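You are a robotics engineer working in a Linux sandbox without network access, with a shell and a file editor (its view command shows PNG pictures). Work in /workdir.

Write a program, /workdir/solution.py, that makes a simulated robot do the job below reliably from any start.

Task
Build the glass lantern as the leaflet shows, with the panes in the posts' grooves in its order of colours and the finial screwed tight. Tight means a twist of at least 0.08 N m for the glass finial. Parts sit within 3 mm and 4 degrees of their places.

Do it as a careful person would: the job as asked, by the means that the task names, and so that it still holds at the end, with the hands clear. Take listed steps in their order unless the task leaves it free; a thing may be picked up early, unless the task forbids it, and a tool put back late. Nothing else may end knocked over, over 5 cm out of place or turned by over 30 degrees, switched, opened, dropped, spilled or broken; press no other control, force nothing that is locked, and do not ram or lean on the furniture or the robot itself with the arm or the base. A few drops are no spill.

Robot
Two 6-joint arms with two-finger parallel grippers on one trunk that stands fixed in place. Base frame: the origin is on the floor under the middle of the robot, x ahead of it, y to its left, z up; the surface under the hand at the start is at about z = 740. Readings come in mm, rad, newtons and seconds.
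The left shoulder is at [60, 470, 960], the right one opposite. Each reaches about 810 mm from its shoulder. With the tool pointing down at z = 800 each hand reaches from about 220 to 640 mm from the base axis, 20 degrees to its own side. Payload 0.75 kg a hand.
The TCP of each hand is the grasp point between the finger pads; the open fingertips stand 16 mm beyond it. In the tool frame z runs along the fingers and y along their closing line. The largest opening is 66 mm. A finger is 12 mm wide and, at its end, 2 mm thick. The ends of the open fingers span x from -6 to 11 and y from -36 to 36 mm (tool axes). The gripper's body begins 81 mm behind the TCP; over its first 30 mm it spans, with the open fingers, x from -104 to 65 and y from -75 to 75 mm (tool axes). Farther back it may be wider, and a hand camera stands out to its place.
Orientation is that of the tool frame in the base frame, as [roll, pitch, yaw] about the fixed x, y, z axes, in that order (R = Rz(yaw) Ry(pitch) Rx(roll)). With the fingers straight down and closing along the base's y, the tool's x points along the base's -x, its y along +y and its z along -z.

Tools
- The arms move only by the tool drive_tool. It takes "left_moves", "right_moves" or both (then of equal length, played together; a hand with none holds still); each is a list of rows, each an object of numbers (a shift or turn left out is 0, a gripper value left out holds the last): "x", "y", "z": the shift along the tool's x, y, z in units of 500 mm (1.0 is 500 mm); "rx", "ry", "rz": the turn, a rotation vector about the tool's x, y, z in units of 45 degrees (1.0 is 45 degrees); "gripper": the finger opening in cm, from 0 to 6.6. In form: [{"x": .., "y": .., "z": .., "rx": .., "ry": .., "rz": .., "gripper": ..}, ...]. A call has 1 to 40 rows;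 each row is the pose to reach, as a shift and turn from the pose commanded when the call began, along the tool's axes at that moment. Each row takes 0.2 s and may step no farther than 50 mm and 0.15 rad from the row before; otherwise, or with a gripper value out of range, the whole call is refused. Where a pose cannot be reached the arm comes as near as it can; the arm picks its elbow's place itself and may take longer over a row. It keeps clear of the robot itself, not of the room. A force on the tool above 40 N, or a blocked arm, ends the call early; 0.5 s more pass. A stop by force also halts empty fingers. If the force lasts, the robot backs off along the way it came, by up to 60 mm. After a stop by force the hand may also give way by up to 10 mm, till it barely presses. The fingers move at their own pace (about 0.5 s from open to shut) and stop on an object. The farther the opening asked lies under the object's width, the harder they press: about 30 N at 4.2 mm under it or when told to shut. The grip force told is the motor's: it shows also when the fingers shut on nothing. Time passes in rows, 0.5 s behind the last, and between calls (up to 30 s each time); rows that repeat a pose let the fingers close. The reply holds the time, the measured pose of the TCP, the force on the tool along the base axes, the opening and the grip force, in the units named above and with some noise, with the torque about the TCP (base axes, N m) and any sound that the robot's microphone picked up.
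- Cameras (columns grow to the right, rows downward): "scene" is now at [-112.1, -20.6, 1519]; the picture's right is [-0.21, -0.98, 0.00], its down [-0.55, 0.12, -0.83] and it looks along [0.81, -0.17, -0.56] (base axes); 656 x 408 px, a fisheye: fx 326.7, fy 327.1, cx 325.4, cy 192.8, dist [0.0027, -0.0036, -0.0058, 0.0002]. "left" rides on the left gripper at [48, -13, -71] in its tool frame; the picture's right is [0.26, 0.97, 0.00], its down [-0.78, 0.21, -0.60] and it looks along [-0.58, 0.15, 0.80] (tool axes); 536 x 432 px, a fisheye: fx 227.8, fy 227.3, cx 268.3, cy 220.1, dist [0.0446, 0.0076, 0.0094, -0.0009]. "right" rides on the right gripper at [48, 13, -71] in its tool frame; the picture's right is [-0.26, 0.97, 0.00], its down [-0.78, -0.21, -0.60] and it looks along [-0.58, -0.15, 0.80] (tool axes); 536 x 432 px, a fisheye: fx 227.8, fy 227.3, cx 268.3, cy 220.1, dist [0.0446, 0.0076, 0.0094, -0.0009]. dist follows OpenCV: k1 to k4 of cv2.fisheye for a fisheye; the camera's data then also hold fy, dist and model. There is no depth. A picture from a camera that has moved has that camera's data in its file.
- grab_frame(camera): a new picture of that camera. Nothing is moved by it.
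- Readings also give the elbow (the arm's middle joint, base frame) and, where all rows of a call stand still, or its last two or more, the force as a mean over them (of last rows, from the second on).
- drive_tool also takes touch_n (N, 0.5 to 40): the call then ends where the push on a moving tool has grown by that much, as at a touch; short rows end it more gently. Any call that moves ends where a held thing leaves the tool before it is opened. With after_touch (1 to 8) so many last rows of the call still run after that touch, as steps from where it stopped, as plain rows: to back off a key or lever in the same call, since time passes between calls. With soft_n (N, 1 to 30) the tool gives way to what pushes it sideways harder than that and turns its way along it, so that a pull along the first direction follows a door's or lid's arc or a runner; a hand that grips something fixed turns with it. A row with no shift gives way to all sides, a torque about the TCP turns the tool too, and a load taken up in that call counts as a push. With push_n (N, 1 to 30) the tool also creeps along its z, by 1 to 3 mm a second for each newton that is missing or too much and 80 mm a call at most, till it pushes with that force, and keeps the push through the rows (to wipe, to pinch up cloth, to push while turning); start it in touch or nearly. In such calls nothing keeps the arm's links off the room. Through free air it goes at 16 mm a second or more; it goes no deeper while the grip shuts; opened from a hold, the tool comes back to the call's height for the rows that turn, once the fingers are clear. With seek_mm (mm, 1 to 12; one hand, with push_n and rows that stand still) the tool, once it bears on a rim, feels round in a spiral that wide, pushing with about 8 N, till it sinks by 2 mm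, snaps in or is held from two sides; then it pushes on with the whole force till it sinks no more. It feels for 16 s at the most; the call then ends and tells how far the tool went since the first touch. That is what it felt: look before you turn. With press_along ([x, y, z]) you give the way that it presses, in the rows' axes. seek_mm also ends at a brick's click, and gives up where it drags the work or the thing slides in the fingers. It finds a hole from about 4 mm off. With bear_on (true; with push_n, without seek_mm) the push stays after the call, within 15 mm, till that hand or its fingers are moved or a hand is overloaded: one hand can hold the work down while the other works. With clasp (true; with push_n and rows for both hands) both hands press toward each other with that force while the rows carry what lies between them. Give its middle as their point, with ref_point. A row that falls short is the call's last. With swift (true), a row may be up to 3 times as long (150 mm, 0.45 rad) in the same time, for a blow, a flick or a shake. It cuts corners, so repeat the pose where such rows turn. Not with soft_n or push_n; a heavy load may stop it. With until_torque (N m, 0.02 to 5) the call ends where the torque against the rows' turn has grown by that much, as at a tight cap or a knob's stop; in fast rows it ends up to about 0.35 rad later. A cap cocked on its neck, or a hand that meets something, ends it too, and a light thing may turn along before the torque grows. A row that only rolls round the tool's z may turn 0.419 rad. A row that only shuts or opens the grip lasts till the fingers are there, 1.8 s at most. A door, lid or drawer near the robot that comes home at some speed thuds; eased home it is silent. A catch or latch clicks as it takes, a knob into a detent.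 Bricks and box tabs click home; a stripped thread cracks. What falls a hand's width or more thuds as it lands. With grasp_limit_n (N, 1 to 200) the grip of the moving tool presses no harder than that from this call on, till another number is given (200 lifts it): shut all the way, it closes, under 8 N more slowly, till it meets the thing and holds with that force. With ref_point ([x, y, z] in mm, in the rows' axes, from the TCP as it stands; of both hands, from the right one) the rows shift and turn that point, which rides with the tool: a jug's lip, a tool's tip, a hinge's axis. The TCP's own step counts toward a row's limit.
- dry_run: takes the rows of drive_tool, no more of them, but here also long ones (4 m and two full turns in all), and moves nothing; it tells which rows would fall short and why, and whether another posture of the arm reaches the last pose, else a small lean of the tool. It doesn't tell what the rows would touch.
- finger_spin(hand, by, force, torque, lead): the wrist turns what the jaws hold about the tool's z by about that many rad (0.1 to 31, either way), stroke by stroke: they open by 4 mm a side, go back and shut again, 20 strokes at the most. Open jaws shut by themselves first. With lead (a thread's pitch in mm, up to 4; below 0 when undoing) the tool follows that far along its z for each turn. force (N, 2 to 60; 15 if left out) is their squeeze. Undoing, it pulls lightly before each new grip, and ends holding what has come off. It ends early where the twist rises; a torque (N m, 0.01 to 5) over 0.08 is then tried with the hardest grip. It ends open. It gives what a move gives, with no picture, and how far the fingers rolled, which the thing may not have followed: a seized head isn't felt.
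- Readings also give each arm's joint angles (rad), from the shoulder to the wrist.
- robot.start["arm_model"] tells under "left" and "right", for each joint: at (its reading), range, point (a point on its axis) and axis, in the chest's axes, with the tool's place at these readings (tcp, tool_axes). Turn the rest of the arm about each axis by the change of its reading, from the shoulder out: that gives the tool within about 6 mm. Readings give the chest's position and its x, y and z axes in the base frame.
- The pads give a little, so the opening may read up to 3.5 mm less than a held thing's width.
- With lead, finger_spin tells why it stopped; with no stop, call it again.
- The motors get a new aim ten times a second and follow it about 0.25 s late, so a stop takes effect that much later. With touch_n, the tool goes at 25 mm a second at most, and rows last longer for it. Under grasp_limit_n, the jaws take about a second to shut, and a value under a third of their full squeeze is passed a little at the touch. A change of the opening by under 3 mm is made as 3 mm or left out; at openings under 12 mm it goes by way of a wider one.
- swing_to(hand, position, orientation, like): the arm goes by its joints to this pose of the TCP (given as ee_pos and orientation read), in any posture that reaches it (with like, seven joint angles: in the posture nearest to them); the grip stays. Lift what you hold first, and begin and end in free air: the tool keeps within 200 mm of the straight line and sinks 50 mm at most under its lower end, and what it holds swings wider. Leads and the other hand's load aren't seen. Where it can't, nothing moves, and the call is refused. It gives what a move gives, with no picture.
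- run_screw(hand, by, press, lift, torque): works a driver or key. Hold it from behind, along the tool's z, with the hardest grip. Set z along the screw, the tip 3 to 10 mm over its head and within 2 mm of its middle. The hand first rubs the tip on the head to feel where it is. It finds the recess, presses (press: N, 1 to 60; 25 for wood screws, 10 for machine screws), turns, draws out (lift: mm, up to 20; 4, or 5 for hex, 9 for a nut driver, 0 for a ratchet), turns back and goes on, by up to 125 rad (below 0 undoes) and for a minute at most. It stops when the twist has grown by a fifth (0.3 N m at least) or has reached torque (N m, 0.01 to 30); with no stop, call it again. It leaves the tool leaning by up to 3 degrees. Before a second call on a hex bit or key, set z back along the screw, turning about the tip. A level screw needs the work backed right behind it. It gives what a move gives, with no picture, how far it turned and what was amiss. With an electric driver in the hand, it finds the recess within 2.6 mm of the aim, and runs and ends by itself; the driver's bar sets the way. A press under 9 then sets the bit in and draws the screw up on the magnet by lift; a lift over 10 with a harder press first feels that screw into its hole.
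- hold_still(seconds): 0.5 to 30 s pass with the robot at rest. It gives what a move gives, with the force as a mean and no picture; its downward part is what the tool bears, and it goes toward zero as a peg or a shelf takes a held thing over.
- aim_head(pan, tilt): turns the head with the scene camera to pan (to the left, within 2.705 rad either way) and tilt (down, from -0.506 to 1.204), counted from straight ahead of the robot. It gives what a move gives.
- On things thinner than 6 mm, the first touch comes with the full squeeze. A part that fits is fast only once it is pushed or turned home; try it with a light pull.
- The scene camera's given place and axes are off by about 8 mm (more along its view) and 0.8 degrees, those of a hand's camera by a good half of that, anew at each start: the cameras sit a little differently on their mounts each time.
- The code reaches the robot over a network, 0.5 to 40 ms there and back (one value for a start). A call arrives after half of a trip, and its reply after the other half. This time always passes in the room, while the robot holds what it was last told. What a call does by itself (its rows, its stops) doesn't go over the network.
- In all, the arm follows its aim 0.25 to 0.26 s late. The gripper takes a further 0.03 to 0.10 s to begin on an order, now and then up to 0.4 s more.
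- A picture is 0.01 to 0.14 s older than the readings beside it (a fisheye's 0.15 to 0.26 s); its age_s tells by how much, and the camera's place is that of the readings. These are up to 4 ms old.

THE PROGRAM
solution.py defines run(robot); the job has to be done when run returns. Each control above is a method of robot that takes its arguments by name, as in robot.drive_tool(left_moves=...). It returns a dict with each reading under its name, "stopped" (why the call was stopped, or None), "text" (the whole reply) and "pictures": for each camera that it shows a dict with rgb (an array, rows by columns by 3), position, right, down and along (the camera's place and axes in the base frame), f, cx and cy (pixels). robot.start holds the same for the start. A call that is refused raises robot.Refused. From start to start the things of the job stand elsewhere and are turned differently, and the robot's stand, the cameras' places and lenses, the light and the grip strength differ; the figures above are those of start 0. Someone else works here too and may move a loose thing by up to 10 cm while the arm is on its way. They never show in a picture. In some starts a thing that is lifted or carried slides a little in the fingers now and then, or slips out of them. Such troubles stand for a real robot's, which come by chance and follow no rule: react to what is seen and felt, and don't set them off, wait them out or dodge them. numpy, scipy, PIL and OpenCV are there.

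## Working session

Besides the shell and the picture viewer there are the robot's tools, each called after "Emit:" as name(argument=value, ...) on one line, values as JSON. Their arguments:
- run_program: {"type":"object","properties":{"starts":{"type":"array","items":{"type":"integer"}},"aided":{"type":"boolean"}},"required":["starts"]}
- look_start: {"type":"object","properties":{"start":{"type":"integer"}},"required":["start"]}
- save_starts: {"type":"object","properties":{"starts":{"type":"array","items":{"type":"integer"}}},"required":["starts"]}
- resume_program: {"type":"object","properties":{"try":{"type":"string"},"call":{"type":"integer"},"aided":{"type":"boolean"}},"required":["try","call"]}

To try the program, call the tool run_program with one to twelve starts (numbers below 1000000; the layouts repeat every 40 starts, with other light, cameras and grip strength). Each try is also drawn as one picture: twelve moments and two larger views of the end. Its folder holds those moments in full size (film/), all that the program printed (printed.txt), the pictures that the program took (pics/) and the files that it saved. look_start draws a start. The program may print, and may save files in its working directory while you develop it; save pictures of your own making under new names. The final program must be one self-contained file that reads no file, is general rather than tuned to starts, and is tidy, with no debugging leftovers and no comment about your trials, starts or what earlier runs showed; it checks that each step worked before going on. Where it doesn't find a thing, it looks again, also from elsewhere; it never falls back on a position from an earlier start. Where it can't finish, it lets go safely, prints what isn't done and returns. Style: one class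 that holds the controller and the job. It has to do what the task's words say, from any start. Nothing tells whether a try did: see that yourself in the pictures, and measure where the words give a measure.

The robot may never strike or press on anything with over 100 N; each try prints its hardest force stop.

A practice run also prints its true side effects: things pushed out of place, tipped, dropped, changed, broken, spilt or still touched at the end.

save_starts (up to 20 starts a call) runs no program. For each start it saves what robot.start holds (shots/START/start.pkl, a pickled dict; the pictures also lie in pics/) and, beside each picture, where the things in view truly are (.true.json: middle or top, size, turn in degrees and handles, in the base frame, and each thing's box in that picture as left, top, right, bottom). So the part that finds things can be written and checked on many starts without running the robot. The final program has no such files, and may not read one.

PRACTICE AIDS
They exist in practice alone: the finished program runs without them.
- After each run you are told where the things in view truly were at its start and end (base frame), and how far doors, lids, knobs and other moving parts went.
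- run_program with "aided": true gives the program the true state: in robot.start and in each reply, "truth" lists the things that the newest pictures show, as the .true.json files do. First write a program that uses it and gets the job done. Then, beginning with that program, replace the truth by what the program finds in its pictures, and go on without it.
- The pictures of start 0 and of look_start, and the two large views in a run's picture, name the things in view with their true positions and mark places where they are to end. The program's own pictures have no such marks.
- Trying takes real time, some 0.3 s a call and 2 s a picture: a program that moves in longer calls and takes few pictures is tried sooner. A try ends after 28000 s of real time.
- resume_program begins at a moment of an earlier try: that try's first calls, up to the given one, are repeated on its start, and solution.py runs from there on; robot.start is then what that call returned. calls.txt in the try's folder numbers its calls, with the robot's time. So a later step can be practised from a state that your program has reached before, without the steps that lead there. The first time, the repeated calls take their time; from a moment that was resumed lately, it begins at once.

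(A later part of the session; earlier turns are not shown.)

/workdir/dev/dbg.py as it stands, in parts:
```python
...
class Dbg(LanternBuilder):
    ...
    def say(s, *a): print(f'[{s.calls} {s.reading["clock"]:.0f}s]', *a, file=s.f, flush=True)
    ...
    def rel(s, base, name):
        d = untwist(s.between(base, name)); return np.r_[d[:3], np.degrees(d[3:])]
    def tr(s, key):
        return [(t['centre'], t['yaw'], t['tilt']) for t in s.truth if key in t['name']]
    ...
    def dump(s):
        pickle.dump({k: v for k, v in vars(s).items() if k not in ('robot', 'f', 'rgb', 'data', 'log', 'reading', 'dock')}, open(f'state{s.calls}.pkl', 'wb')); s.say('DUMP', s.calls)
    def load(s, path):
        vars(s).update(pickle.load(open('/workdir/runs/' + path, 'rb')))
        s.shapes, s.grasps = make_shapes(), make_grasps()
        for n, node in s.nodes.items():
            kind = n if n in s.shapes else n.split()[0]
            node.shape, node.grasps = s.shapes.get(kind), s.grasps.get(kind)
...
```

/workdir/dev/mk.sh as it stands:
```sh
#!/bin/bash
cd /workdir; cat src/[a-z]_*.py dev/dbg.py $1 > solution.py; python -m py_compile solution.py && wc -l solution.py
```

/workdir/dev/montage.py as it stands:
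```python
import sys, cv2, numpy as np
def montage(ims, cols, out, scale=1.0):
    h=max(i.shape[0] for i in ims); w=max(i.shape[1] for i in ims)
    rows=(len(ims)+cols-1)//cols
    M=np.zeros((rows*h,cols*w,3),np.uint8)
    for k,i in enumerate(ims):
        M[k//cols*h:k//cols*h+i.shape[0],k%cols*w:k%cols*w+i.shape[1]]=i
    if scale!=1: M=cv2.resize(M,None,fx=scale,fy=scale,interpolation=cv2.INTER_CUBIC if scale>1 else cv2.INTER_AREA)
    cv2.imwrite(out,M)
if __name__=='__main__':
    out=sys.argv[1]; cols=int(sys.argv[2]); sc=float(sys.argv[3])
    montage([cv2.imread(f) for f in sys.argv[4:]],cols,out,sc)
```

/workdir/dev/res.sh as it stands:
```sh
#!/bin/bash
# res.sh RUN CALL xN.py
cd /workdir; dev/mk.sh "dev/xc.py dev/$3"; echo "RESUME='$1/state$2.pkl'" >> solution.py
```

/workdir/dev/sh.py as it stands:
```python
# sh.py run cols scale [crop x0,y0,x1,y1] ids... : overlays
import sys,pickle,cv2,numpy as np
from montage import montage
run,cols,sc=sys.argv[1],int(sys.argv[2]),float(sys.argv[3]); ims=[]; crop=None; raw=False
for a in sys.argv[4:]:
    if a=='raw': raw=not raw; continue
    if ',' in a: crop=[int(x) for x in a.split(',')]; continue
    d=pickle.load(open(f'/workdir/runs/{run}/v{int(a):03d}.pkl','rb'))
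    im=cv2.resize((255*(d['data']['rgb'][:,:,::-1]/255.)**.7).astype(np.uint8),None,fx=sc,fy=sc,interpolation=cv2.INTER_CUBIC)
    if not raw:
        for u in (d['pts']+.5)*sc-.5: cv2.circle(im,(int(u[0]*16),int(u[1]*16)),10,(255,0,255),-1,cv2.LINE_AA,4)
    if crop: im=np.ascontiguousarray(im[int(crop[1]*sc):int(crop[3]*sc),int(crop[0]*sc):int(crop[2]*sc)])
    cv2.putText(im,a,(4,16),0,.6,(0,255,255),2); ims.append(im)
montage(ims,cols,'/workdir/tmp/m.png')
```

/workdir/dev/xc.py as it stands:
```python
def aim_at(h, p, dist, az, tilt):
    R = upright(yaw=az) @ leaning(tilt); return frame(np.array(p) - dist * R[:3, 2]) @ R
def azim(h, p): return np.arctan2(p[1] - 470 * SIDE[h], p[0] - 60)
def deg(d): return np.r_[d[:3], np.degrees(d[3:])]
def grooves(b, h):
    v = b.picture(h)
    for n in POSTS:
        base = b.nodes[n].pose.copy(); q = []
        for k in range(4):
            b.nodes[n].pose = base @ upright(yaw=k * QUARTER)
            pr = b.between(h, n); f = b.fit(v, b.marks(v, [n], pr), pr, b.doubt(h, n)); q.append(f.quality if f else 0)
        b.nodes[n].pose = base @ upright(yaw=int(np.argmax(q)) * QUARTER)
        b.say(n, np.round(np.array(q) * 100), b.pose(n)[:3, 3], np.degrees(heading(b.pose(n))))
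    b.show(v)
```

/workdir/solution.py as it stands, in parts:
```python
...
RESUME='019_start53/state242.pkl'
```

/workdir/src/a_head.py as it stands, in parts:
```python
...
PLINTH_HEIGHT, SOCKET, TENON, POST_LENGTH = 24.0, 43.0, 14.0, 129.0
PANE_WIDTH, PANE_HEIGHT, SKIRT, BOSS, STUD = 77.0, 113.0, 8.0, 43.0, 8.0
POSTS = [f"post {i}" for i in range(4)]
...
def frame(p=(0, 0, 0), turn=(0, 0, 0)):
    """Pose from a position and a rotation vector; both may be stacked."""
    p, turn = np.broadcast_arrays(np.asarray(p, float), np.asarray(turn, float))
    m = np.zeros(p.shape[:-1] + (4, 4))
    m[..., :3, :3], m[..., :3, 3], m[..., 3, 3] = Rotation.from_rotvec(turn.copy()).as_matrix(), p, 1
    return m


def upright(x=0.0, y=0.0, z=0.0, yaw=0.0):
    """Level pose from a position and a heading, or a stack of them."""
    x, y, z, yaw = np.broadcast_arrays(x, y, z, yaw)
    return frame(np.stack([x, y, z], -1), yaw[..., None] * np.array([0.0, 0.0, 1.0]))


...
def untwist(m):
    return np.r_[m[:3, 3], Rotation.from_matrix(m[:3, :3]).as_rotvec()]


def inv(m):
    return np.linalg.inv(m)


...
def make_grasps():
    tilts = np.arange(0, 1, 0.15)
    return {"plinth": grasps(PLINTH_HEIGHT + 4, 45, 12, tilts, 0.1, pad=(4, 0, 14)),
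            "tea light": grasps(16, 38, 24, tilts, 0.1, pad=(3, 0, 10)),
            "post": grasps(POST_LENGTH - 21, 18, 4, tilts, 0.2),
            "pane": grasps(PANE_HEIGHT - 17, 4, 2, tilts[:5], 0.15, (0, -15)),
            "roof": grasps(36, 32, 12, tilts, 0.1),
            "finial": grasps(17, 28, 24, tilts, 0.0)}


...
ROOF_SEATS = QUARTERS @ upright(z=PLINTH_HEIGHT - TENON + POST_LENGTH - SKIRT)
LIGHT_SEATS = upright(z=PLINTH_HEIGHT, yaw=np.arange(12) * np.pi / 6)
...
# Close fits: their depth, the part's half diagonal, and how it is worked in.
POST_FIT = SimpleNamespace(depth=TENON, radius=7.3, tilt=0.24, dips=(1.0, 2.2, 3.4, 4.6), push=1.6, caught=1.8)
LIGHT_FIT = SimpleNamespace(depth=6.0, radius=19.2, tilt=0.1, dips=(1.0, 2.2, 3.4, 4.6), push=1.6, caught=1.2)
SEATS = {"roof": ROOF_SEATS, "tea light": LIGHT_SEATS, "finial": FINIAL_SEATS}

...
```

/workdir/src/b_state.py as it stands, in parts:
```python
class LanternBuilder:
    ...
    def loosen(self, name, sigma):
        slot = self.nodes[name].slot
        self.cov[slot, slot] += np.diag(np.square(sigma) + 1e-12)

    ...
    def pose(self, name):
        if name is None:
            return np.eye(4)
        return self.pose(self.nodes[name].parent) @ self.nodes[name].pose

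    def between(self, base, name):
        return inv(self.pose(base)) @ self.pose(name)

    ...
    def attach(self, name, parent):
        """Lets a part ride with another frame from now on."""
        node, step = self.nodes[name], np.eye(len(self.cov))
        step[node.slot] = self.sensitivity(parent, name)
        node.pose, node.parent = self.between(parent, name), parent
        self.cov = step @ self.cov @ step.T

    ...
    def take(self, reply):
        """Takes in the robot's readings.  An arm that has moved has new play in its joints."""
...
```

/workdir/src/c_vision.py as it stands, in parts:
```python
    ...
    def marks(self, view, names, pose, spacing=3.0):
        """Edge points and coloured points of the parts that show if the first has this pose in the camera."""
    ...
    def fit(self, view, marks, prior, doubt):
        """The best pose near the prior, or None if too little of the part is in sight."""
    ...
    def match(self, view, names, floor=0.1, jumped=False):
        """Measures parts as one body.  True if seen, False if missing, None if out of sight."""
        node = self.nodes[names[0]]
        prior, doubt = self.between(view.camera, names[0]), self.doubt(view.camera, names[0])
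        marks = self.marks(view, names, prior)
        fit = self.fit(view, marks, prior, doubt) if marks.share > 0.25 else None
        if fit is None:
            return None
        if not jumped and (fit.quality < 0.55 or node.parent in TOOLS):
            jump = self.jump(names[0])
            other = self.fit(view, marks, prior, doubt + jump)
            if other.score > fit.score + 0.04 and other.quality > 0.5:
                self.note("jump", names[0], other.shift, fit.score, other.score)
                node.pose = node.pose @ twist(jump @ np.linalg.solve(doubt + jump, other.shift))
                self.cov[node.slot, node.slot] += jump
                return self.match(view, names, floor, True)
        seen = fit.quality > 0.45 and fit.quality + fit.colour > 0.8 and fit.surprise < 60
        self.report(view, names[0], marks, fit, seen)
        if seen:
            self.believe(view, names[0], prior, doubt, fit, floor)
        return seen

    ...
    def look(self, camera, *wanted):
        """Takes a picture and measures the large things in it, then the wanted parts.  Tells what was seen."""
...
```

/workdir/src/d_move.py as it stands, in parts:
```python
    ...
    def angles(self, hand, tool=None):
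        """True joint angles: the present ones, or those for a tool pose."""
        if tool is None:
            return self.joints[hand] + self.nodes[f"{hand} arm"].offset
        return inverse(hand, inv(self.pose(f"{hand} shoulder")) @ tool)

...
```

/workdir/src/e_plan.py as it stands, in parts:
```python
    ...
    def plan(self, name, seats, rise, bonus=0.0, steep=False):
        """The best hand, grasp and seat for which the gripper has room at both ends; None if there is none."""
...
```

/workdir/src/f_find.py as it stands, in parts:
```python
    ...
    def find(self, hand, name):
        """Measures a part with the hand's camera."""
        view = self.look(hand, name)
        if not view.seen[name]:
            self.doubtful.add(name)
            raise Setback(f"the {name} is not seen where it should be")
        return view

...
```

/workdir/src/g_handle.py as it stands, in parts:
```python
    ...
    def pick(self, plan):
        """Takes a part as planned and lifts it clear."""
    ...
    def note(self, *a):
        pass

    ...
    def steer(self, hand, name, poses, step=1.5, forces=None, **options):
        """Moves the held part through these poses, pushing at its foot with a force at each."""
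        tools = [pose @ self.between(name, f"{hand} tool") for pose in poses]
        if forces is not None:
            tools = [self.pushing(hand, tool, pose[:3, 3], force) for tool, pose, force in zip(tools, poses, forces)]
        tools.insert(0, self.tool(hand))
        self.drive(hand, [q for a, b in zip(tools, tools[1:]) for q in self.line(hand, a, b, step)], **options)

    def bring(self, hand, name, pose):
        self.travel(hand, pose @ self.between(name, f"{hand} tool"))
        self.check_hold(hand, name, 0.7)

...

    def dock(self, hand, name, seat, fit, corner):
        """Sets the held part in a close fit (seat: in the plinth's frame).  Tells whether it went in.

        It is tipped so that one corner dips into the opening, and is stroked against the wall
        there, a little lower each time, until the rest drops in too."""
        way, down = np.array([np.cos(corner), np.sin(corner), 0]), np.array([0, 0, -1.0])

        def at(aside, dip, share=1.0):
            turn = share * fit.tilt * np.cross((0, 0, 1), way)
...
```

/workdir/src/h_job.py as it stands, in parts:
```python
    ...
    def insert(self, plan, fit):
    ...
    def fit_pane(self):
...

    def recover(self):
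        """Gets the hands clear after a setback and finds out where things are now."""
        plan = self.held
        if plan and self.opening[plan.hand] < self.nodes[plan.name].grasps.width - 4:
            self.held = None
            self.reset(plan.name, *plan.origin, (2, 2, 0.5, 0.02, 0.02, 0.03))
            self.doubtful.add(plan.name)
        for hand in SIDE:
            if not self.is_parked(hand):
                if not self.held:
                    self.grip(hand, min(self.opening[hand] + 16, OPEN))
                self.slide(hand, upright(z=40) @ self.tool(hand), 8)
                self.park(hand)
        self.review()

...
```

```bash
cd /workdir; grep -v " look " runs/021_start53/dbg.txt | sed 's/array//g; s/np.True_/T/g; s/np.False_/F/g; s/  */ /g' | cut -c1-200 | head -70
```

```text
[249 466s] NOTE pick pane 1 [-0.3 -1. 0.2 -0.1 0.2 0.2] F [-0.5 -0.5 0.7]
[250 468s] NOTE width 3.1 26.2 F [ 0.5 -1. 5.1]
[254 474s] NOTE pane blue right [ 14.9 0. -98.9] [ 1.3 0. 104.3] [17.1 55. ] F [1.6 4. 1. ]
[254 474s] NOTE side -1 F [1.6 4. 1. ]
[256 475s] NOTE above [ 8. -1.6 133.6 -0.1 -11.2 -0.9] (([-43.4, 0.2]), T) (([42.3, 0.4]), T) F [1.3 2.8 0.3]
[258 478s] NOTE between [ 10.9 -0.4 114.2 0.1 -11.5 0.1] (([-43.1, 0.6]), T) (([42.4, 0.3]), T) F [ 0.8 -0.2 -0.1]
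[260 483s] NOTE first [ -0.9 0. 114.8 -0. -11.5 0.1] (([-44.5, 0.5]), T) (([42. , 0.2]), T) F [-1.2 -1.5 -1.1]
[261 483s] REPLY drive_tool {'touch_n': 10} None | right joints allow a turn about the tool's z of: [3.491, -2.618]
[262 487s] NOTE level [ -7.4 0. 103.2 0.2 0.2 -0. ] (([-50.6, 0.4]), T) (([43.5, 0.4]), T) F [-0.4 -3. -1.4]
[264 492s] NOTE jump plinth [-1.4 -3.8 -0.5 -0.1 0. -0. ] 0.63 1.1 F [-1. -1. -0.4]
[264 492s] NOTE second [ 2.9 -0.4 101.5 -0.4 -0.1 0. ] (([-43.5, 0.2]), T) (([44. , 0.6]), T) F [-1. -1. -0.4]
[265 492s] REPLY drive_tool {'touch_n': 10} None | right joints allow a turn about the tool's z of: [3.491, -2.618]
[266 495s] NOTE down [-0.6 -0.1 71.9 -0.3 -0.2 -0.2] (([-43.7, 0.5]), T) (([43.2, -0.5]), T) F [ 0.2 0.7 -0.1]
[267 495s] REPLY drive_tool {'touch_n': 10} None | right joints allow a turn about the tool's z of: [3.491, -2.618]
[268 498s] NOTE down [-0.1 0.1 34.5 0.3 0.1 0.3] (([-43.4, 0.3]), T) (([43.1, -0.6]), None) F [ 0.9 1.1 -0.7]
[269 498s] REPLY drive_tool {'touch_n': 10} None | right joints allow a turn about the tool's z of: [3.491, -2.618]
[270 501s] NOTE down [-0.6 -0.5 7.5 0.1 0.1 0. ] (([-46.8, -0.1]), T) (([43.1, -0.6]), None) F [ 0.3 1.8 -0.2]
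[272 504s] NOTE home [-0.6 0.7 -0.6 0.2 0.1 -0.2] (([-43.3, 0.2]), T) (([43.1, -0.7]), None) F [ 0.4 -0.6 4.5]
[275 507s] NOTE seated pane 1 [-0.6 0.8 -0.8 -0. 0.1 -0.4] F [-0.1 0.3 -1.5]
[275 507s] DUMP 275
[281 516s] NOTE pick pane 2 [-0.8 -0.5 -0.3 -0.1 0.3 -0.4] F [0.8 0. 0.9]
[282 517s] NOTE width 3.1 26.0 F [-0.6 -0.6 1.8]
[286 526s] NOTE pane red right [ 56.5 0. -82.5] [ -2.5 0. 104. ] [20. 54.3] F [1.7 5.5 0.1]
[286 526s] NOTE side -1 F [1.7 5.5 0.1]
[288 527s] NOTE above [ 12.5 -0.3 130.8 0.3 -11. -0.2] (([42.8, 0.6]), T) (([-42.2, 0.2]), None) F [1. 4.5 0.2]
[290 529s] NOTE between [ 10.8 1.2 117.1 0.4 -11.5 -0.2] (([42.3, 0.8]), T) (([-43.6, 0.3]), T) F [0.2 1.4 0.3]
[292 535s] NOTE first [ 0.1 0.9 113.4 -0.1 -11.5 0. ] (([42. , 0.7]), T) (([-44.7, 1. ]), T) F [ 1. 4. -1.1]
[293 535s] REPLY drive_tool {'touch_n': 10} None | right joints allow a turn about the tool's z of: [1.571, -4.363]
[294 540s] NOTE level [ -5.4 -2. 105.5 -0. -0.1 -0.2] (([42.1, 0.5]), T) (([-49.4, -0.8]), T) F [-0.5 -3.5 -2.3]
[296 545s] NOTE second [-1.1 1.6 99.9 -0. 0.2 0. ] (([42. , 1.3]), T) (([-44.9, 1.4]), T) F [1.5 5.3 0.6]
[297 545s] REPLY drive_tool {'touch_n': 10} None | right joints allow a turn about the tool's z of: [1.571, -4.363]
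[298 548s] NOTE down [-1. 1.4 73.8 0.1 -0. 0.2] (([42.1, 1.4]), T) (([-45.4, 1.1]), T) F [ 0.5 0.2 -0.2]
[299 548s] REPLY drive_tool {'touch_n': 10} None | right joints allow a turn about the tool's z of: [1.396, -4.538]
[300 552s] NOTE down [ 2.3 1. 34.5 0.3 -0.8 -0.3] (([41.2, 0.7]), T) (([-43.3, 0.8]), T) F [-0.1 0.1 -0.5]
[301 552s] REPLY drive_tool {'touch_n': 10} None | right joints allow a turn about the tool's z of: [1.396, -4.538]
[302 554s] NOTE down [1.1 0.2 7.6 0.1 0.1 0.3] (([39.3, 1.2]), T) (([-43.5, 0.9]), T) F [-1. -0.3 0.1]
[304 557s] NOTE home [ 0.6 -0.4 -0.3 -0.2 -0.1 -0.1] (([40.5, 1.1]), T) (([-43.4, 0.8]), T) F [-0.1 -1. 4.6]
[307 561s] Traceback (most recent call last):
 File "solution.py", line 1387, in run
 try: job(b)
 ~~~^^^
 File "solution.py", line 1406, in job
 for i in range(4): b.fit_pane(); b.dump()
 ~~~~~~~~~~^^
 File "solution.py", line 1306, in fit_pane
 self.find(hand, name)
 ~~~~~~~~~^^^^^^^^^^^^
 File "solution.py", line 1071, in find
 raise Setback(f"the {name} is not seen where it should be")
<run_path>.Setback: the pane 2 is not seen where it should be
```

```bash
cd /workdir; grep " look " runs/021_start53/dbg.txt | tail -12 | cut -c1-260; cd dev; n=$(grep " look " ../runs/021_start53/dbg.txt | tail -1 | awk '{print $4}'); python sh.py 021_start53 3 1.3 40,0,500,330 $((n-21)) $((n-19)) $((n-14)) $((n-9)) $((n-3)) $n
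```

```text
[284 519s] look 122 right plinth 103 q0.90 c0.79 s1, pane stand 140 q0.75 c0.62 s1, pane 2 208 q0.94 c0.42 s1
[286 526s] look 123 right roof 185 q0.76 c0.96 s1, pane stand 240 q0.78 c0.78 s0, post stand 136 q0.95 c0.91 s0, pane 2 206 q0.94 c0.16 s1
[288 527s] look 124 right pane stand 252 q0.75 c0.77 s2, post stand 142 q0.96 c0.90 s1, pane 2 207 q0.93 c0.16 s0, post 0 206 q0.86 c0.84 s1, post 1 133 q0.76 c0.70 s3
[290 529s] look 125 right pane stand 246 q0.79 c0.78 s0, post stand 144 q0.95 c0.90 s0, pane 2 209 q0.91 c0.16 s0, post 0 222 q0.89 c0.88 s1, post 1 126 q0.84 c0.80 s3, post 2 63 q0.88 c0.84 s0, post 3 41 q0.82 c0.85 s1
[292 535s] look 126 right roof 108 q0.83 c0.94 s0, pane stand 240 q0.80 c0.78 s0, post stand 141 q0.96 c0.87 s0, pane 2 194 q0.93 c0.16 s0, post 0 221 q0.90 c0.90 s1, post 1 118 q0.84 c0.67 s1, post 2 74 q0.93 c0.86 s0, post 3 65 q0.87 c0.89 s1
[294 540s] look 127 right roof 170 q0.84 c0.95 s0, pane stand 206 q0.78 c0.74 s0, post stand 140 q0.96 c0.89 s0, pane 2 190 q0.87 c0.20 s1, post 0 204 q0.87 c0.88 s0, post 1 125 q0.83 c0.61 s0, post 2 108 q0.93 c0.78 s4, post 3 60 q0.79 c0.90 s4
[296 545s] look 128 right roof 170 q0.84 c0.95 s0, pane stand 210 q0.78 c0.75 s0, post stand 143 q0.95 c0.90 s0, pane 2 183 q0.91 c0.22 s0, post 0 212 q0.92 c0.82 s0, post 1 106 q0.86 c0.72 s1, post 2 130 q0.93 c0.78 s3, post 3 56 q0.77 c0.92 s4
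[298 548s] look 129 right roof 162 q0.86 c0.95 s1, pane stand 172 q0.82 c0.75 s0, post stand 146 q0.95 c0.87 s0, pane 2 132 q0.92 c0.27 s0, post 0 241 q0.90 c0.84 s0, post 1 115 q0.85 c0.49 s0, post 2 127 q0.94 c0.69 s0, post 3 94 q0.87 c0.91 s0
[300 552s] look 130 right roof 149 q0.82 c0.95 s1, pane stand 109 q0.87 c0.82 s0, post stand 152 q0.94 c0.85 s0, pane 2 67 q0.90 c0.42 s1, post 0 277 q0.89 c0.82 s0, post 1 113 q0.89 c0.09 s2, post 2 182 q0.87 c0.58 s0, post 3 167 q0.93 c0.89 s2
[302 554s] look 131 right roof 149 q0.80 c0.95 s0, pane stand 84 q0.89 c0.79 s0, post stand 152 q0.95 c0.79 s0, post 0 132 q0.95 c0.70 s0, post 1 98 q0.80 c0.10 s1, post 2 175 q0.90 c0.59 s0, post 3 243 q0.84 c0.80 s0
[304 557s] look 132 right roof 140 q0.79 c0.95 s0, post stand 148 q0.94 c0.80 s0, post 1 93 q0.77 c0.10 s1, post 2 179 q0.91 c0.56 s1, post 3 259 q0.82 c0.76 s0
[307 561s] look 133 right roof 147 q0.80 c0.95 s1, pane stand 84 q0.88 c0.80 s0, post stand 132 q0.95 c0.83 s0
```

View /workdir/tmp/m.png

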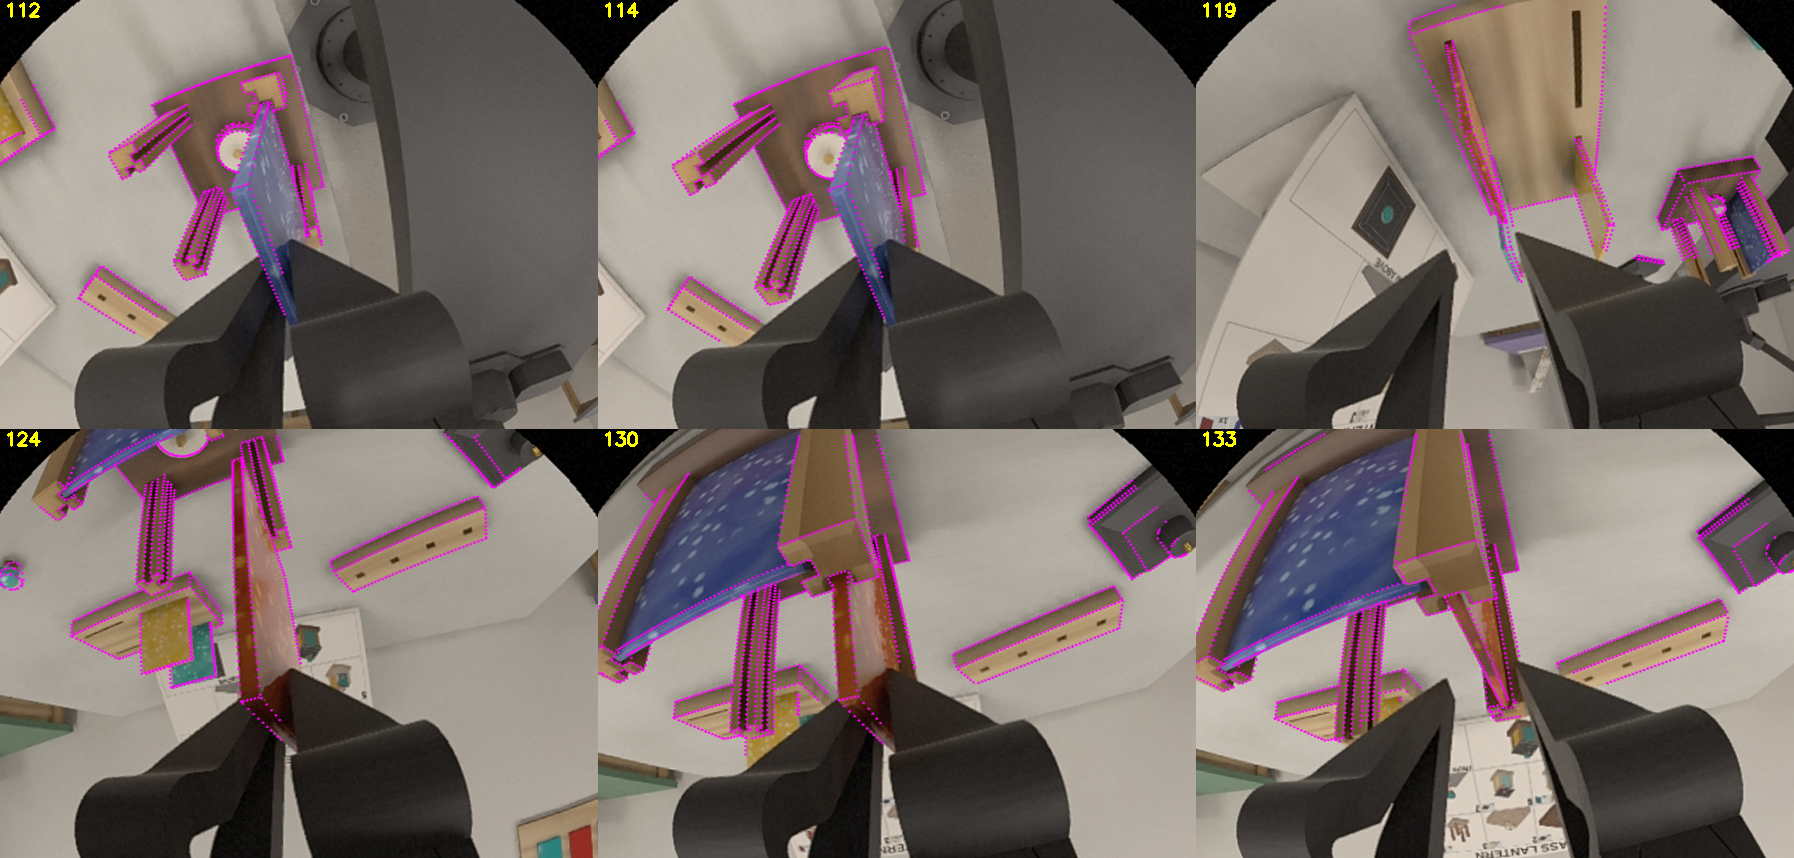

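```bash
cd /workdir; python - <<'E'
p='src/c_vision.py'; s=open(p).read()
s=s.replace("fit = self.fit(view, marks, prior, doubt) if marks.share > 0.25 else None","fit = self.fit(view, marks, prior, doubt) if marks.share > 0.25 or len(marks.points) > 50 else None")
open(p,'w').write(s)
p='src/g_handle.py'; s=open(p).read()
a=s.index('    def dock')
s=s[:a]+'''    def watch(self, hand, name, play):
        """Measures a held part against the lantern, which may have been nudged."""
        self.loosen("plinth", np.multiply(play, (1, 1, 0, 0, 0, 0.01)))
        self.loosen(name, np.multiply(play, (1, 1, 1, 0.012, 0.012, 0.012)))
        if name == "roof":
            self.look("left" if hand == "right" else "right", name, *POSTS)
        self.find(hand, name)

    def miss(self, name, seat):
        """How far a part is from its seat in the plinth's frame: shift and turn."""
        return untwist(inv(seat) @ self.between("plinth", name))

    def dock(self, hand, name, seat, fit, corner):
        """Sets the held part in a close fit.  Tells whether it went in.

        It is tipped so that one corner dips first, and that corner is stroked against the wall
        of the fit, a little lower each time, until the rest drops in too."""
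        way, down = np.array([np.cos(corner), np.sin(corner), 0]), np.array([0, 0, -1.0])

        def at(aside, dip, share=1.0):
            turn = share * fit.tilt * np.cross((0, 0, 1), way)
            return self.pose("plinth") @ seat @ frame(aside * way + (0, 0, fit.depth + share * fit.tilt * fit.radius - dip), turn)

        for dip in (-9, -3):
            self.steer(hand, name, [at(fit.off, dip)], 8)
            self.watch(hand, name, 0.1)
        self.note("dock", name, untwist(inv(at(fit.off, -3)) @ self.pose(name)))
        push = fit.push * (self.pose("plinth") @ seat)[:3, :3] @ way
        strokes = [stroke for dip in (1.0, 2.2, 3.4, 4.6) for stroke in ((at(fit.off, dip), 0 * push), (at(fit.on, dip), push))]
        poses, forces = zip(*strokes, (at(fit.on / 2, 6), push + down))
        self.steer(hand, name, poses, 2.0, forces, free=False)
        self.note("swept", self.miss(name, seat))
        self.watch(hand, name, 1.0)
        miss = self.miss(name, seat)
        self.note("seen", miss)
        if miss[2] > fit.depth - fit.caught or np.hypot(*miss[:2]) > 5:
            return False
        self.steer(hand, name, [at(0, min(fit.depth, 6), 0), at(0, fit.depth, 0)], 2.0, [0.5 * down, 2.5 * down], free=False)
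        self.note("home", self.miss(name, seat))
        return self.miss(name, seat)[2] < 3

    def thread(self, hand, name, seat, side):
        """Feeds the held pane into the grooves of two posts and down.  Tells whether it went in.

        The posts rock in their sockets.  One lower corner goes down between them and finds the first
        groove by a sideways wiggle; that post is pushed out till the other corner can follow."""
        top, half = POST_LENGTH - TENON, PANE_WIDTH / 2
        posts = [n for n in POSTS if abs((inv(seat) @ self.nodes[n].pose)[1, 3]) < SOCKET]

        def go(*stops, step=1.5, **options):
            """Moves the leading corner through stops (out, aside, dip, lean); tells if both posts stand upright."""
            self.steer(hand, name, [self.pose("plinth") @ seat @ frame((side * out, aside, top - dip), (0, side * lean, 0))
                                    @ upright(-side * half) for out, aside, dip, lean in stops], step, **options)
            self.loosen(name, (0.5, 0.3, 0.5, 0.003, 0.01, 0.003))
            for post in posts:
                self.loosen(post, (0.2, 0.2, 0, 0.015, 0.015, 0.015))
            view = self.look(hand, name, *posts)
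            tops = np.array([(inv(seat) @ self.nodes[n].pose @ upright(z=POST_LENGTH))[0, 3] for n in posts])
            self.note("go", stops[-1], self.miss(name, seat), tops, [view.seen[n] for n in (name, *posts)])
            return not any((np.abs(tops - self.miss(name, seat)[0]) > SOCKET + 3.5) & (np.abs(tops) > SOCKET + 2.5))

        go((28, 0, -8, 0.2), step=8)
        go((28, 0, 8, 0.2), step=4)
        go((35, 0, 8, 0.2), (36, 3, 8, 0.2), (37, -3, 8, 0.2), (37, 3, 8, 0.2), (38, 0, 8, 0.2), (44, 0, 8, 0.17))
        go((45, 0, 9, 0), (half, 0, 11, 0))
        for reach in (3, 4, 5):
            if go((half, reach, 13, 0), (half, -reach, 15, 0), (half, reach, 17, 0), (half, 0, 20, 0)):
                break
        for dip in (65, 108):
            if not go((half, 0, dip, 0), step=4, touch_n=12):
                return False
        self.steer(hand, name, [self.pose("plinth") @ seat], 1.5, [(0, 0, -2.0)], free=False)
        self.note("home", self.miss(name, seat))
        return self.miss(name, seat)[2] < 3
'''
open(p,'w').write(s)
p='src/a_head.py'; s=open(p).read()
a=s.index('POST_FIT ='); b=s.index('SEATS = {"roof"')
s=s[:a]+'''FITS = {"post": SimpleNamespace(depth=TENON, radius=7.3, tilt=0.24, off=-3, on=1, push=1.6, caught=1.5),
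        "tea light": SimpleNamespace(depth=6, radius=19.2, tilt=0.1, off=-3, on=1, push=1.6, caught=1.2),
        "roof": SimpleNamespace(depth=SKIRT, radius=76, tilt=0.05, off=5, on=-4, push=0, caught=0)}
'''+s[b:]
open(p,'w').write(s)
p='src/h_job.py'; s=open(p).read()
s=s.replace("LIGHT_FIT",'FITS["tea light"]').replace("POST_FIT",'FITS["post"]')
s=s.replace('''    def recover(''','''    def fit_roof(self):
        self.insert(self.plan("roof", self.pose("plinth") @ ROOF_SEATS, 30), FITS["roof"])

    def recover(''')
open(p,'w').write(s)
E
cat > dev/x9.py <<'E'
def job(b):
    b.load(RESUME); b.take(b.robot.start)
    for i in range(4): b.fit_pane(); b.dump()
    b.fit_roof(); b.dump()
    b.say(b.tr('roof'), b.tr('plinth'))
E
dev/res.sh 019_start53 242 x9.py
cat > dev/lg.sh <<'E'
#!/bin/bash
grep -v " look " /workdir/runs/$1/dbg.txt | grep -v "'touch_n': 12} None" | sed 's/array//g; s/np.True_/T/g; s/np.False_/F/g; s/True/T/g; s/NOTE //; s/  */ /g; s/\[ /[/g' | cut -c1-${2:-170}
E
chmod +x dev/lg.sh
```

```text
1416 solution.py
```

Emit:
resume_program(try="019_start53", call=242, aided=true)

```text
start 53: the program ran to its end; ended at 694 s after 150 calls; force stops 0; side effects: none; picture: runs/022_start53/film.png
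truly, at the start (base frame, mm): lantern plinth middle [372.0, 15.0, 755.0], turned 58.0 degrees; grooved corner post middle [526.0, 270.0, 812.0], turned -70.0 degrees; grooved corner post middle [545.0, 218.0, 812.0], turned -70.0 degrees; grooved corner post middle [565.0, 167.0, 812.0], turned 20.0 degrees; grooved corner post middle [584.0, 115.0, 812.0], turned -160.0 degrees; teal lantern pane middle [582.0, -164.0, 802.0], turned -95.0 degrees; yellow lantern pane middle [503.0, -157.0, 802.0], turned -95.0 degrees; red lantern pane middle [569.0, -275.0, 802.0], turned -95.0 degrees; blue lantern pane middle [493.0, -268.0, 802.0], turned -95.0 degrees; battery tea light middle [401.0, -248.0, 759.0], turned -136.0 degrees; lantern roof middle [379.0, 294.0, 765.0], turned 44.0 degrees; glass finial middle [326.0, -267.0, 754.0], turned 73.0 degrees; pane stand middle [536.0, -216.0, 753.0], turned -95.0 degrees; lantern leaflet middle [776.0, -110.0, 873.0], turned -99.0 degrees; post stand middle [555.0, 192.0, 751.0], turned -70.0 degrees
truly, at the end (base frame, mm): lantern plinth middle [300.0, -2.0, 755.0], turned 87.0 degrees; grooved corner post middle [341.0, -48.0, 815.0], turned 87.0 degrees; grooved corner post middle [254.0, -43.0, 814.0], turned -3.0 degrees; grooved corner post middle [259.0, 43.0, 815.0], turned -93.0 degrees; teal lantern pane middle [297.0, -46.0, 820.0], turned 177.0 degrees; blue lantern pane middle [256.0, 0.0, 820.0], turned -93.0 degrees; lantern roof middle [299.0, -2.0, 896.0], turned 87.0 degrees; glass finial middle [326.0, -267.0, 754.0], turned 73.0 degrees; pane stand middle [535.0, -216.0, 753.0], turned -95.0 degrees; post stand middle [554.0, 193.0, 751.0], turned -69.0 degrees
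```

```bash
cd /workdir; dev/lg.sh 022_start53 | grep -v -E "width|side|pick" | tail -62
```

```text
[254 474s] pane blue right [14.9 0. -98.9] [1.3 0. 104.3] [17.2 55. ] F [1.6 3.9 1. ]
[256 475s] go (28, 0, -8, 0.2) [8. -0.3 133.4 0.4 -11.4 -0.6] [-43.5 41.8] [T, T, T] F [1.3 2.8 0.3]
[258 477s] go (28, 0, 8, 0.2) [10.4 -0.8 114.4 -0.1 -11.4 -0.5] [-43.2 41.8] [T, T, T] F [1.1 -0.4 -0.1]
[260 483s] jump post 2 [0.9 0.7 -1. 3.8 -0.2 0.2] 0.79 1.04 F [-1.4 -2.3 -1.4]
[260 483s] go (44, 0, 8, 0.17) [-7.3 0.4 110.5 0.1 -9.7 0.6] [-51.1 41.6] [T, T, T] F [-1.4 -2.3 -1.4]
[262 488s] go (38.5, 0, 11, 0) [-1.4 -0. 102.5 0.3 0.2 0.1] [-44.4 41.8] [T, T, T] F [-1.6 -3.5 -1.4]
[264 492s] go (38.5, 0, 20, 0) [3.9 0.4 96.9 -0.3 -0.5 -0.1] [-43.5 41.8] [T, T, T] F [0. 1.1 0.7]
[266 496s] go (38.5, 0, 65, 0) [1.1 -0.9 50.3 -0.1 -0.3 -0.3] [-43.3 41.7] [T, T, T] F [0.2 0.7 -0.1]
[268 499s] go (38.5, 0, 108, 0) [0.3 -1. 6.7 -0. 0.2 0.1] [-43. 41.7] [T, T, None] F [0.3 1.1 0. ]
[269 502s] home [-0.1 0. -1.2 0.1 -0.1 0.2] F [0.6 -0.7 5.4]
[272 505s] seated pane 1 [-0. 0.2 -1.2 -0.2 -0.1 0.1] F [-0.2 0.3 -1.2]
[272 505s] DUMP 272
[283 523s] pane red right [56.5 0. -82.5] [-2.5 0. 104. ] [18. 53.] F [1.5 5.6 0.3]
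[285 525s] go (28, 0, -8, 0.2) [13.1 -1.3 129.7 0.2 -11.2 -0.5] [41.5 -42.5] [T, T, None] F [1.6 4.1 0.1]
[287 527s] go (28, 0, 8, 0.2) [11.3 0.8 117. 0.3 -11.6 -0.5] [40.8 -43.4] [T, T, T] F [0.7 0.6 0.6]
[289 532s] go (44, 0, 8, 0.17) [-4.6 0.6 112.7 0.2 -10. 0. ] [40.7 -49.2] [T, T, T] F [0.7 2.4 -0.8]
[291 537s] go (38.5, 0, 11, 0) [-0.3 0.8 105.4 0.2 -0.1 0.2] [43.7 -44.6] [T, T, T] F [0.1 -2.2 -1.3]
[293 541s] go (38.5, 0, 20, 0) [-0.3 -0.2 92.4 -0.2 0. 0.2] [41. -44.4] [T, T, T] F [1.1 4.7 0.1]
[295 545s] go (38.5, 0, 65, 0) [1.1 0. 52.1 -0.1 -0.1 0.2] [40.3 -43.2] [T, T, T] F [-0.1 0.8 0. ]
[297 549s] go (38.5, 0, 108, 0) [0.2 -0.7 7.2 0.1 -0.1 -0.3] [40.2 -43.8] [None, F, T] F [0.6 0.1 -0.8]
[298 551s] home [0.3 -0.8 -0. -0.1 0.1 -0.2] F [-0.5 0.1 3.5]
[301 555s] seated pane 2 [0.2 -0.5 -0.4 0.2 -0.2 -0.5] F [-0.4 0.1 -2.3]
[301 555s] DUMP 301
[314 570s] pane yellow right [29.6 0. -95.5] [0. 0. 104.4] [11. 55.] F [0.3 -0.1 -2.2]
[316 572s] go (28, 0, -8, 0.2) [9.7 -2. 133.1 -0.3 -11.5 -0.4] [-41.8 42.2] [T, T, T] F [1.4 3.2 -0.3]
[318 574s] go (28, 0, 8, 0.2) [9.3 -1.6 115.7 0.1 -11.4 -0.2] [-43.3 40.6] [T, T, T] F [0.8 0.4 0.7]
[320 580s] go (44, 0, 8, 0.17) [-6.9 1.9 112.3 0.1 -9.9 -0. ] [-50.3 40.6] [T, T, T] F [-2.1 -2.6 -1.1]
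[322 584s] go (38.5, 0, 11, 0) [-1.5 1. 102.4 0.5 0.2 0. ] [-44.9 43.7] [T, T, T] F [-1.8 -2.1 -2.2]
[324 589s] go (38.5, 0, 20, 0) [-0.1 0.8 95.6 -0.3 0.2 0. ] [-43.7 41.3] [T, T, T] F [-2.6 -3.5 -1.8]
[326 592s] go (38.5, 0, 65, 0) [2.7 -2.2 51.8 -0.2 -0.4 -0.1] [-43.5 41.4] [T, T, T] F [-0.2 1.4 1. ]
[328 596s] go (38.5, 0, 108, 0) [0.7 0.8 7.2 0.3 0.2 0.1] [-43.1 41.4] [T, T, None] F [0.7 0.4 -0.3]
[329 599s] home [-0.3 1.3 -0.9 0.2 -0.3 0.3] F [-0.2 3. 5. ]
[332 602s] seated pane 0 [-0.3 1.4 -0.9 0.2 -0.3 -0.1] F [-0.4 -0.4 -0.9]
[332 602s] DUMP 332
[348 621s] pane teal right [56.5 0. -82.5] [-2.5 0. 104. ] [55. 55.] F [1.3 1.2 0.6]
[350 623s] go (28, 0, -8, 0.2) [-6.7 -3.7 128.4 -0.2 11.3 -0.2] [42.7 -43.6] [T, T, T] F [-2. -3.4 -1.1]
[352 625s] go (28, 0, 8, 0.2) [-11. 1.9 116.2 0.2 11.8 -0. ] [42.8 -43.4] [T, T, T] F [0.1 0.6 -0.3]
[354 631s] go (44, 0, 8, 0.17) [4.3 0.7 112.8 0.2 10.2 0.1] [47.5 -44.7] [T, T, T] F [1.4 3.1 -0.6]
[356 635s] go (38.5, 0, 11, 0) [0.5 0.1 103.7 0.2 -0.2 -0.3] [43.8 -43.1] [T, T, T] F [0.7 3.6 -1.6]
[358 639s] go (38.5, 0, 20, 0) [0.2 -0.2 95.3 -0.4 -0.2 0.4] [43.6 -43.2] [T, T, T] F [1.8 4.6 -0.7]
[360 643s] go (38.5, 0, 65, 0) [1.1 -0.2 50.4 -0. -0.4 -0.1] [43.1 -43. ] [T, T, T] F [-0.4 0.1 -0.1]
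[362 647s] go (38.5, 0, 108, 0) [0.4 0.4 6.3 -0.1 -0. -0.2] [43.2 -43.4] [None, None, T] F [0. 0.9 0.7]
[363 649s] home [0.3 -0.3 -0.2 0.1 0.1 0.4] F [-1.8 1.1 5.4]
[366 652s] seated pane 3 [0.3 -0.3 -0.4 0.1 -0.1 0.2] F [-0.4 -0.5 -1.7]
[366 652s] DUMP 366
[384 678s] dock roof [-0.6 -0.9 0.2 -0.2 0.2 -0. ] F [2.4 -3.7 -1.4]
[386 687s] swept [-0.9 -0.5 3.9 -1.9 2.1 -0.1] F [-0.5 -0.1 0.9]
[388 687s] seen [-1. 0.1 3.8 -1.3 1.9 0.1] F [-0.5 -0.1 0.9]
[389 690s] home [-0.6 -0.2 0.9 -0.2 0.1 -0.1] F [-1.2 0.7 5.9]
[392 694s] seated roof [-0.8 0.4 1.2 0.1 0.1 0. ] F [0.5 0.3 -1.4]
[392 694s] DUMP 392
[392 694s] [([299.0, -2.0, 896.0], 87.0, 0)] [([300.0, -2.0, 755.0], 87.0, 0)]
```

```bash
cd /workdir
sed -i 's/"finial": grasps(17, 28, 24, tilts, 0.0)}/"finial": grasps(17, 28, 24, tilts, 0.0, pad=(0, 0, 8))}/' src/a_head.py
cat > dev/x10.py <<'E'
def job(b):
    b.load(RESUME); b.take(b.robot.start)
    seat = upright(z=BOSS); name = 'finial'
    plan = b.plan(name, b.pose('roof') @ LIGHT_SEATS @ upright(z=BOSS - PLINTH_HEIGHT), 25, steep=True); hand = plan.hand
    seat = inv(b.pose('roof')) @ plan.seat
    b.pick(plan)
    b.bring(hand, name, b.pose('roof') @ seat @ upright(z=30))
    def say(tag):
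        b.loosen(name, (.3,.3,.5,.005,.005,.0)); b.loosen('roof', (.3,.3,.1,.002,.002,.005)); v = b.look(hand, 'roof', name)
        b.note(tag, untwist(inv(b.pose('roof') @ seat) @ b.pose(name)), b.rel('plinth', 'roof'), b.rel(hand + ' tool', name)[:3], b.angles(hand)[5], b.tr('finial'), b.tr('roof'))
    for z in (16, 11, 11):
        b.steer(hand, name, [b.pose('roof') @ seat @ upright(z=z)], 4); say(f'z{z}')
    b.steer(hand, name, [b.pose('roof') @ seat @ upright(z=6)], 1, free=False); say('z6')
    b.steer(hand, name, [b.pose('roof') @ seat @ upright(z=4)], 1, [(0, 0, -1)], free=False); say('z4'); b.dump()
    for by in (3, 6.3, 12.6, 25):
        r = b.take(b.robot.finger_spin(hand=hand, by=by, force=15, torque=0.12, lead=1.0)); b.say(r['text'][-700:].replace('\n', ' | '), list(r.keys()))
        if b.nodes[name].parent != 'roof': b.attach(name, 'roof')
        b.loosen(name, (.5,.5,2,.01,.01,0)); say(f'spin{by}')
E
dev/res.sh 022_start53 392 x10.py
```

```text
1429 solution.py
```

Emit:
resume_program(try="022_start53", call=392, aided=true)

```text
start 53: the program ran to its end; ended at 973 s after 30 calls; force stops 0; side effects: none; picture: runs/023_start53/film.png
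truly, at the start (base frame, mm): lantern plinth middle [372.0, 15.0, 755.0], turned 58.0 degrees; grooved corner post middle [526.0, 270.0, 812.0], turned -70.0 degrees; grooved corner post middle [545.0, 218.0, 812.0], turned -70.0 degrees; grooved corner post middle [565.0, 167.0, 812.0], turned 20.0 degrees; grooved corner post middle [584.0, 115.0, 812.0], turned -160.0 degrees; teal lantern pane middle [582.0, -164.0, 802.0], turned -95.0 degrees; yellow lantern pane middle [503.0, -157.0, 802.0], turned -95.0 degrees; red lantern pane middle [569.0, -275.0, 802.0], turned -95.0 degrees; blue lantern pane middle [493.0, -268.0, 802.0], turned -95.0 degrees; battery tea light middle [401.0, -248.0, 759.0], turned -136.0 degrees; lantern roof middle [379.0, 294.0, 765.0], turned 44.0 degrees; glass finial middle [326.0, -267.0, 754.0], turned 73.0 degrees; pane stand middle [536.0, -216.0, 753.0], turned -95.0 degrees; lantern leaflet middle [776.0, -110.0, 873.0], turned -99.0 degrees; post stand middle [555.0, 192.0, 751.0], turned -70.0 degrees
truly, at the end (base frame, mm): lantern plinth middle [300.0, 0.0, 755.0], turned 86.0 degrees; grooved corner post middle [254.0, -41.0, 815.0], turned -4.0 degrees; grooved corner post middle [260.0, 46.0, 814.0], turned -94.0 degrees; blue lantern pane middle [257.0, 3.0, 820.0], turned -93.0 degrees; lantern roof middle [299.0, 0.0, 896.0], turned 87.0 degrees; glass finial middle [299.0, 0.0, 931.0], turned -96.0 degrees; post stand middle [554.0, 193.0, 751.0], turned -69.0 degrees; pane stand middle [535.0, -216.0, 753.0], turned -95.0 degrees
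```

```bash
cd /workdir; dev/lg.sh 023_start53 900 | awk '!/clock/ || n++<1'
```

```text
[399 706s] pick finial [-0.3 -0.3 0.5 0.1 -0.1 -0.1] F [0. -0.2 1.3]
[400 708s] width 26.6 26.0 F [1.3 -0.6 7. ]
[406 716s] z16 [2.5 -0.5 16.3 0.1 -0. -0.3] [-0.9 0.2 131.3 3. 3. 0.4] [1.2 0.2 23.1] 0.63 [([303.0, -3.0, 942.0], 73.0, 1)] [([299.0, -2.0, 896.0], 87.0, 0)] F [0.9 1.9 0.7]
[408 717s] z11 [2. -1.3 10. -0.4 0.2 -0.3] [-0.8 0.4 131.4 5. 4.3 3.7] [1.3 0.2 23. ] 0.63 [([302.0, -3.0, 936.0], 73.0, 1)] [([300.0, -1.0, 896.0], 87.0, 0)] F [0.3 0.8 8.4]
[410 718s] z11 [2. -1. 10. -0.3 -0.2 0. ] [-1. 0.5 131.4 7.3 4.2 0.6] [1.3 0.2 23. ] 0.63 [([302.0, -3.0, 936.0], 73.0, 1)] [([299.0, -1.0, 896.0], 87.0, 0)] F [2.2 3.1 2.6]
[412 720s] z6 [1.3 0.1 9.9 0.5 -0.1 -0.2] [-1.6 0.8 131.4 7.9 4.7 -2.3] [1.3 0.2 23. ] 0.63 [([300.0, -1.0, 935.0], 73.0, 0)] [([300.0, -1.0, 897.0], 87.0, 0)] F [0.8 1.7 5.4]
[414 723s] z4 [-0.8 0.2 9. 0.3 0.1 0.1] [-1.1 1.1 131.4 8. 2.1 -8.1] [1.3 0.3 23.1] 0.64 [([300.0, -1.0, 935.0], 73.0, 0)] [([300.0, -1.0, 896.0], 87.0, 0)] F [-0.7 -1.1 10.9]
[414 723s] DUMP 414
[415 723s] REPLY finger_spin {'hand': 'right', 'by': 3, 'force': 15, 'torque': 0.12, 'lead': 1.0} None | fingers rolled: 3.002 strokes: 3
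[415 750s] 0.35, 0.14, -0.06] | left_wrist_torque: [0.0, 0.05, -0.01] | left_grip_width: 51.8 | left_grip_force: 0.0 | left_joint angles: [-0.693, -0.73, 0.0, 2.372, 0.709, 1.477, -1.625] | left_elbow: [-60.1, 371.0, 1222.9] | right_ee_pos: [298.6, 3.6, 949.0] | right_orientation: [3.138, 0.04, 2.786] | right_ft_force: [0.5, 0.6, 0.0] | right_mean force: [0.42, 0.62, 0.46] | right_wrist_torque: [0.01, -0.01, 0.02] | right_grip_width: 65.8 | right_grip_force: 0.0 | right_joint angles: [1.119, 0.651, 0.0, 0.967, -0.038, 1.517, 1.477] | right_elbow: [159.8, -264.0, 1163.1] | chest position: [0.1, -0.0, 959.9] | chest axes: [[1.0, 0.0, 0.0], [0.0, 1.0, 0.0], [0.0, 0.0, 1.0]] | head pan, tilt: [0.002, 0.869] | fingers rolled: 3.002 | strokes: 3 ['stopped', 'text', 'clock', 'left_ee_pos', 'left_orientation', 'left_ft_force', 'left_mean force', 'left_wrist_torque', 'left_grip_width', 'left_grip
[416 750s] spin3 [-1.1 0.4 9.1 -0.7 0.8 -50.8] [-0.9 1.1 131.4 0.9 0.8 -16.2] [1.4 0.1 26.2] 1.52 [([299.0, -1.0, 935.0], -98.0, 0)] [([299.0, -1.0, 896.0], 87.0, 0)] F [0.5 0.6 0. ]
[417 750s] REPLY finger_spin {'hand': 'right', 'by': 6.3, 'force': 15, 'torque': 0.12, 'lead': 1.0} None | fingers rolled: 6.301 strokes: 3
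[418 791s] spin6.3 [-1. 0.4 8.2 -0.5 0.7 -50.8] [-1. 0.4 131.4 -1.8 -1.4 -20.7] [1.8 -5.3 32.1] 1.53 [([299.0, -2.0, 934.0], -98.0, 0)] [([299.0, -2.0, 896.0], 87.0, 0)] F [1.1 1.1 0.3]
[419 791s] REPLY finger_spin {'hand': 'right', 'by': 12.6, 'force': 15, 'torque': 0.12, 'lead': 1.0} None | fingers rolled: 11.781 strokes: 5
[420 874s] spin12.6 [0.1 0.7 5.6 0.6 0.6 -50.9] [-0.7 0.2 131.4 -2.1 -4.2 -7.7] [-3.2 -3.1 24.7] 2.8 [([300.0, -2.0, 932.0], -46.0, 0)] [([300.0, -2.0, 896.0], 87.0, 0)] F [-0.1 0.9 -0.8]
[421 874s] REPLY finger_spin {'hand': 'right', 'by': 25, 'force': 15, 'torque': 0.12, 'lead': 1.0} the twist at the wrist rose to the torque asked for | fingers rolled: 7.714 strokes: 7 stopped: the twist at the wrist rose to the torque asked for
[422 973s] spin25 [1.1 0. 4.4 0.4 -0.8 -50.8] [-0.8 0.9 131.4 -2.7 -4.1 -14.7] [-2.4 3.1 -0.6] -2.09 [([299.0, 0.0, 931.0], -96.0, 0)] [([299.0, 0.0, 896.0], 87.0, 0)] F [-0.6 -0.8 0.2]
```

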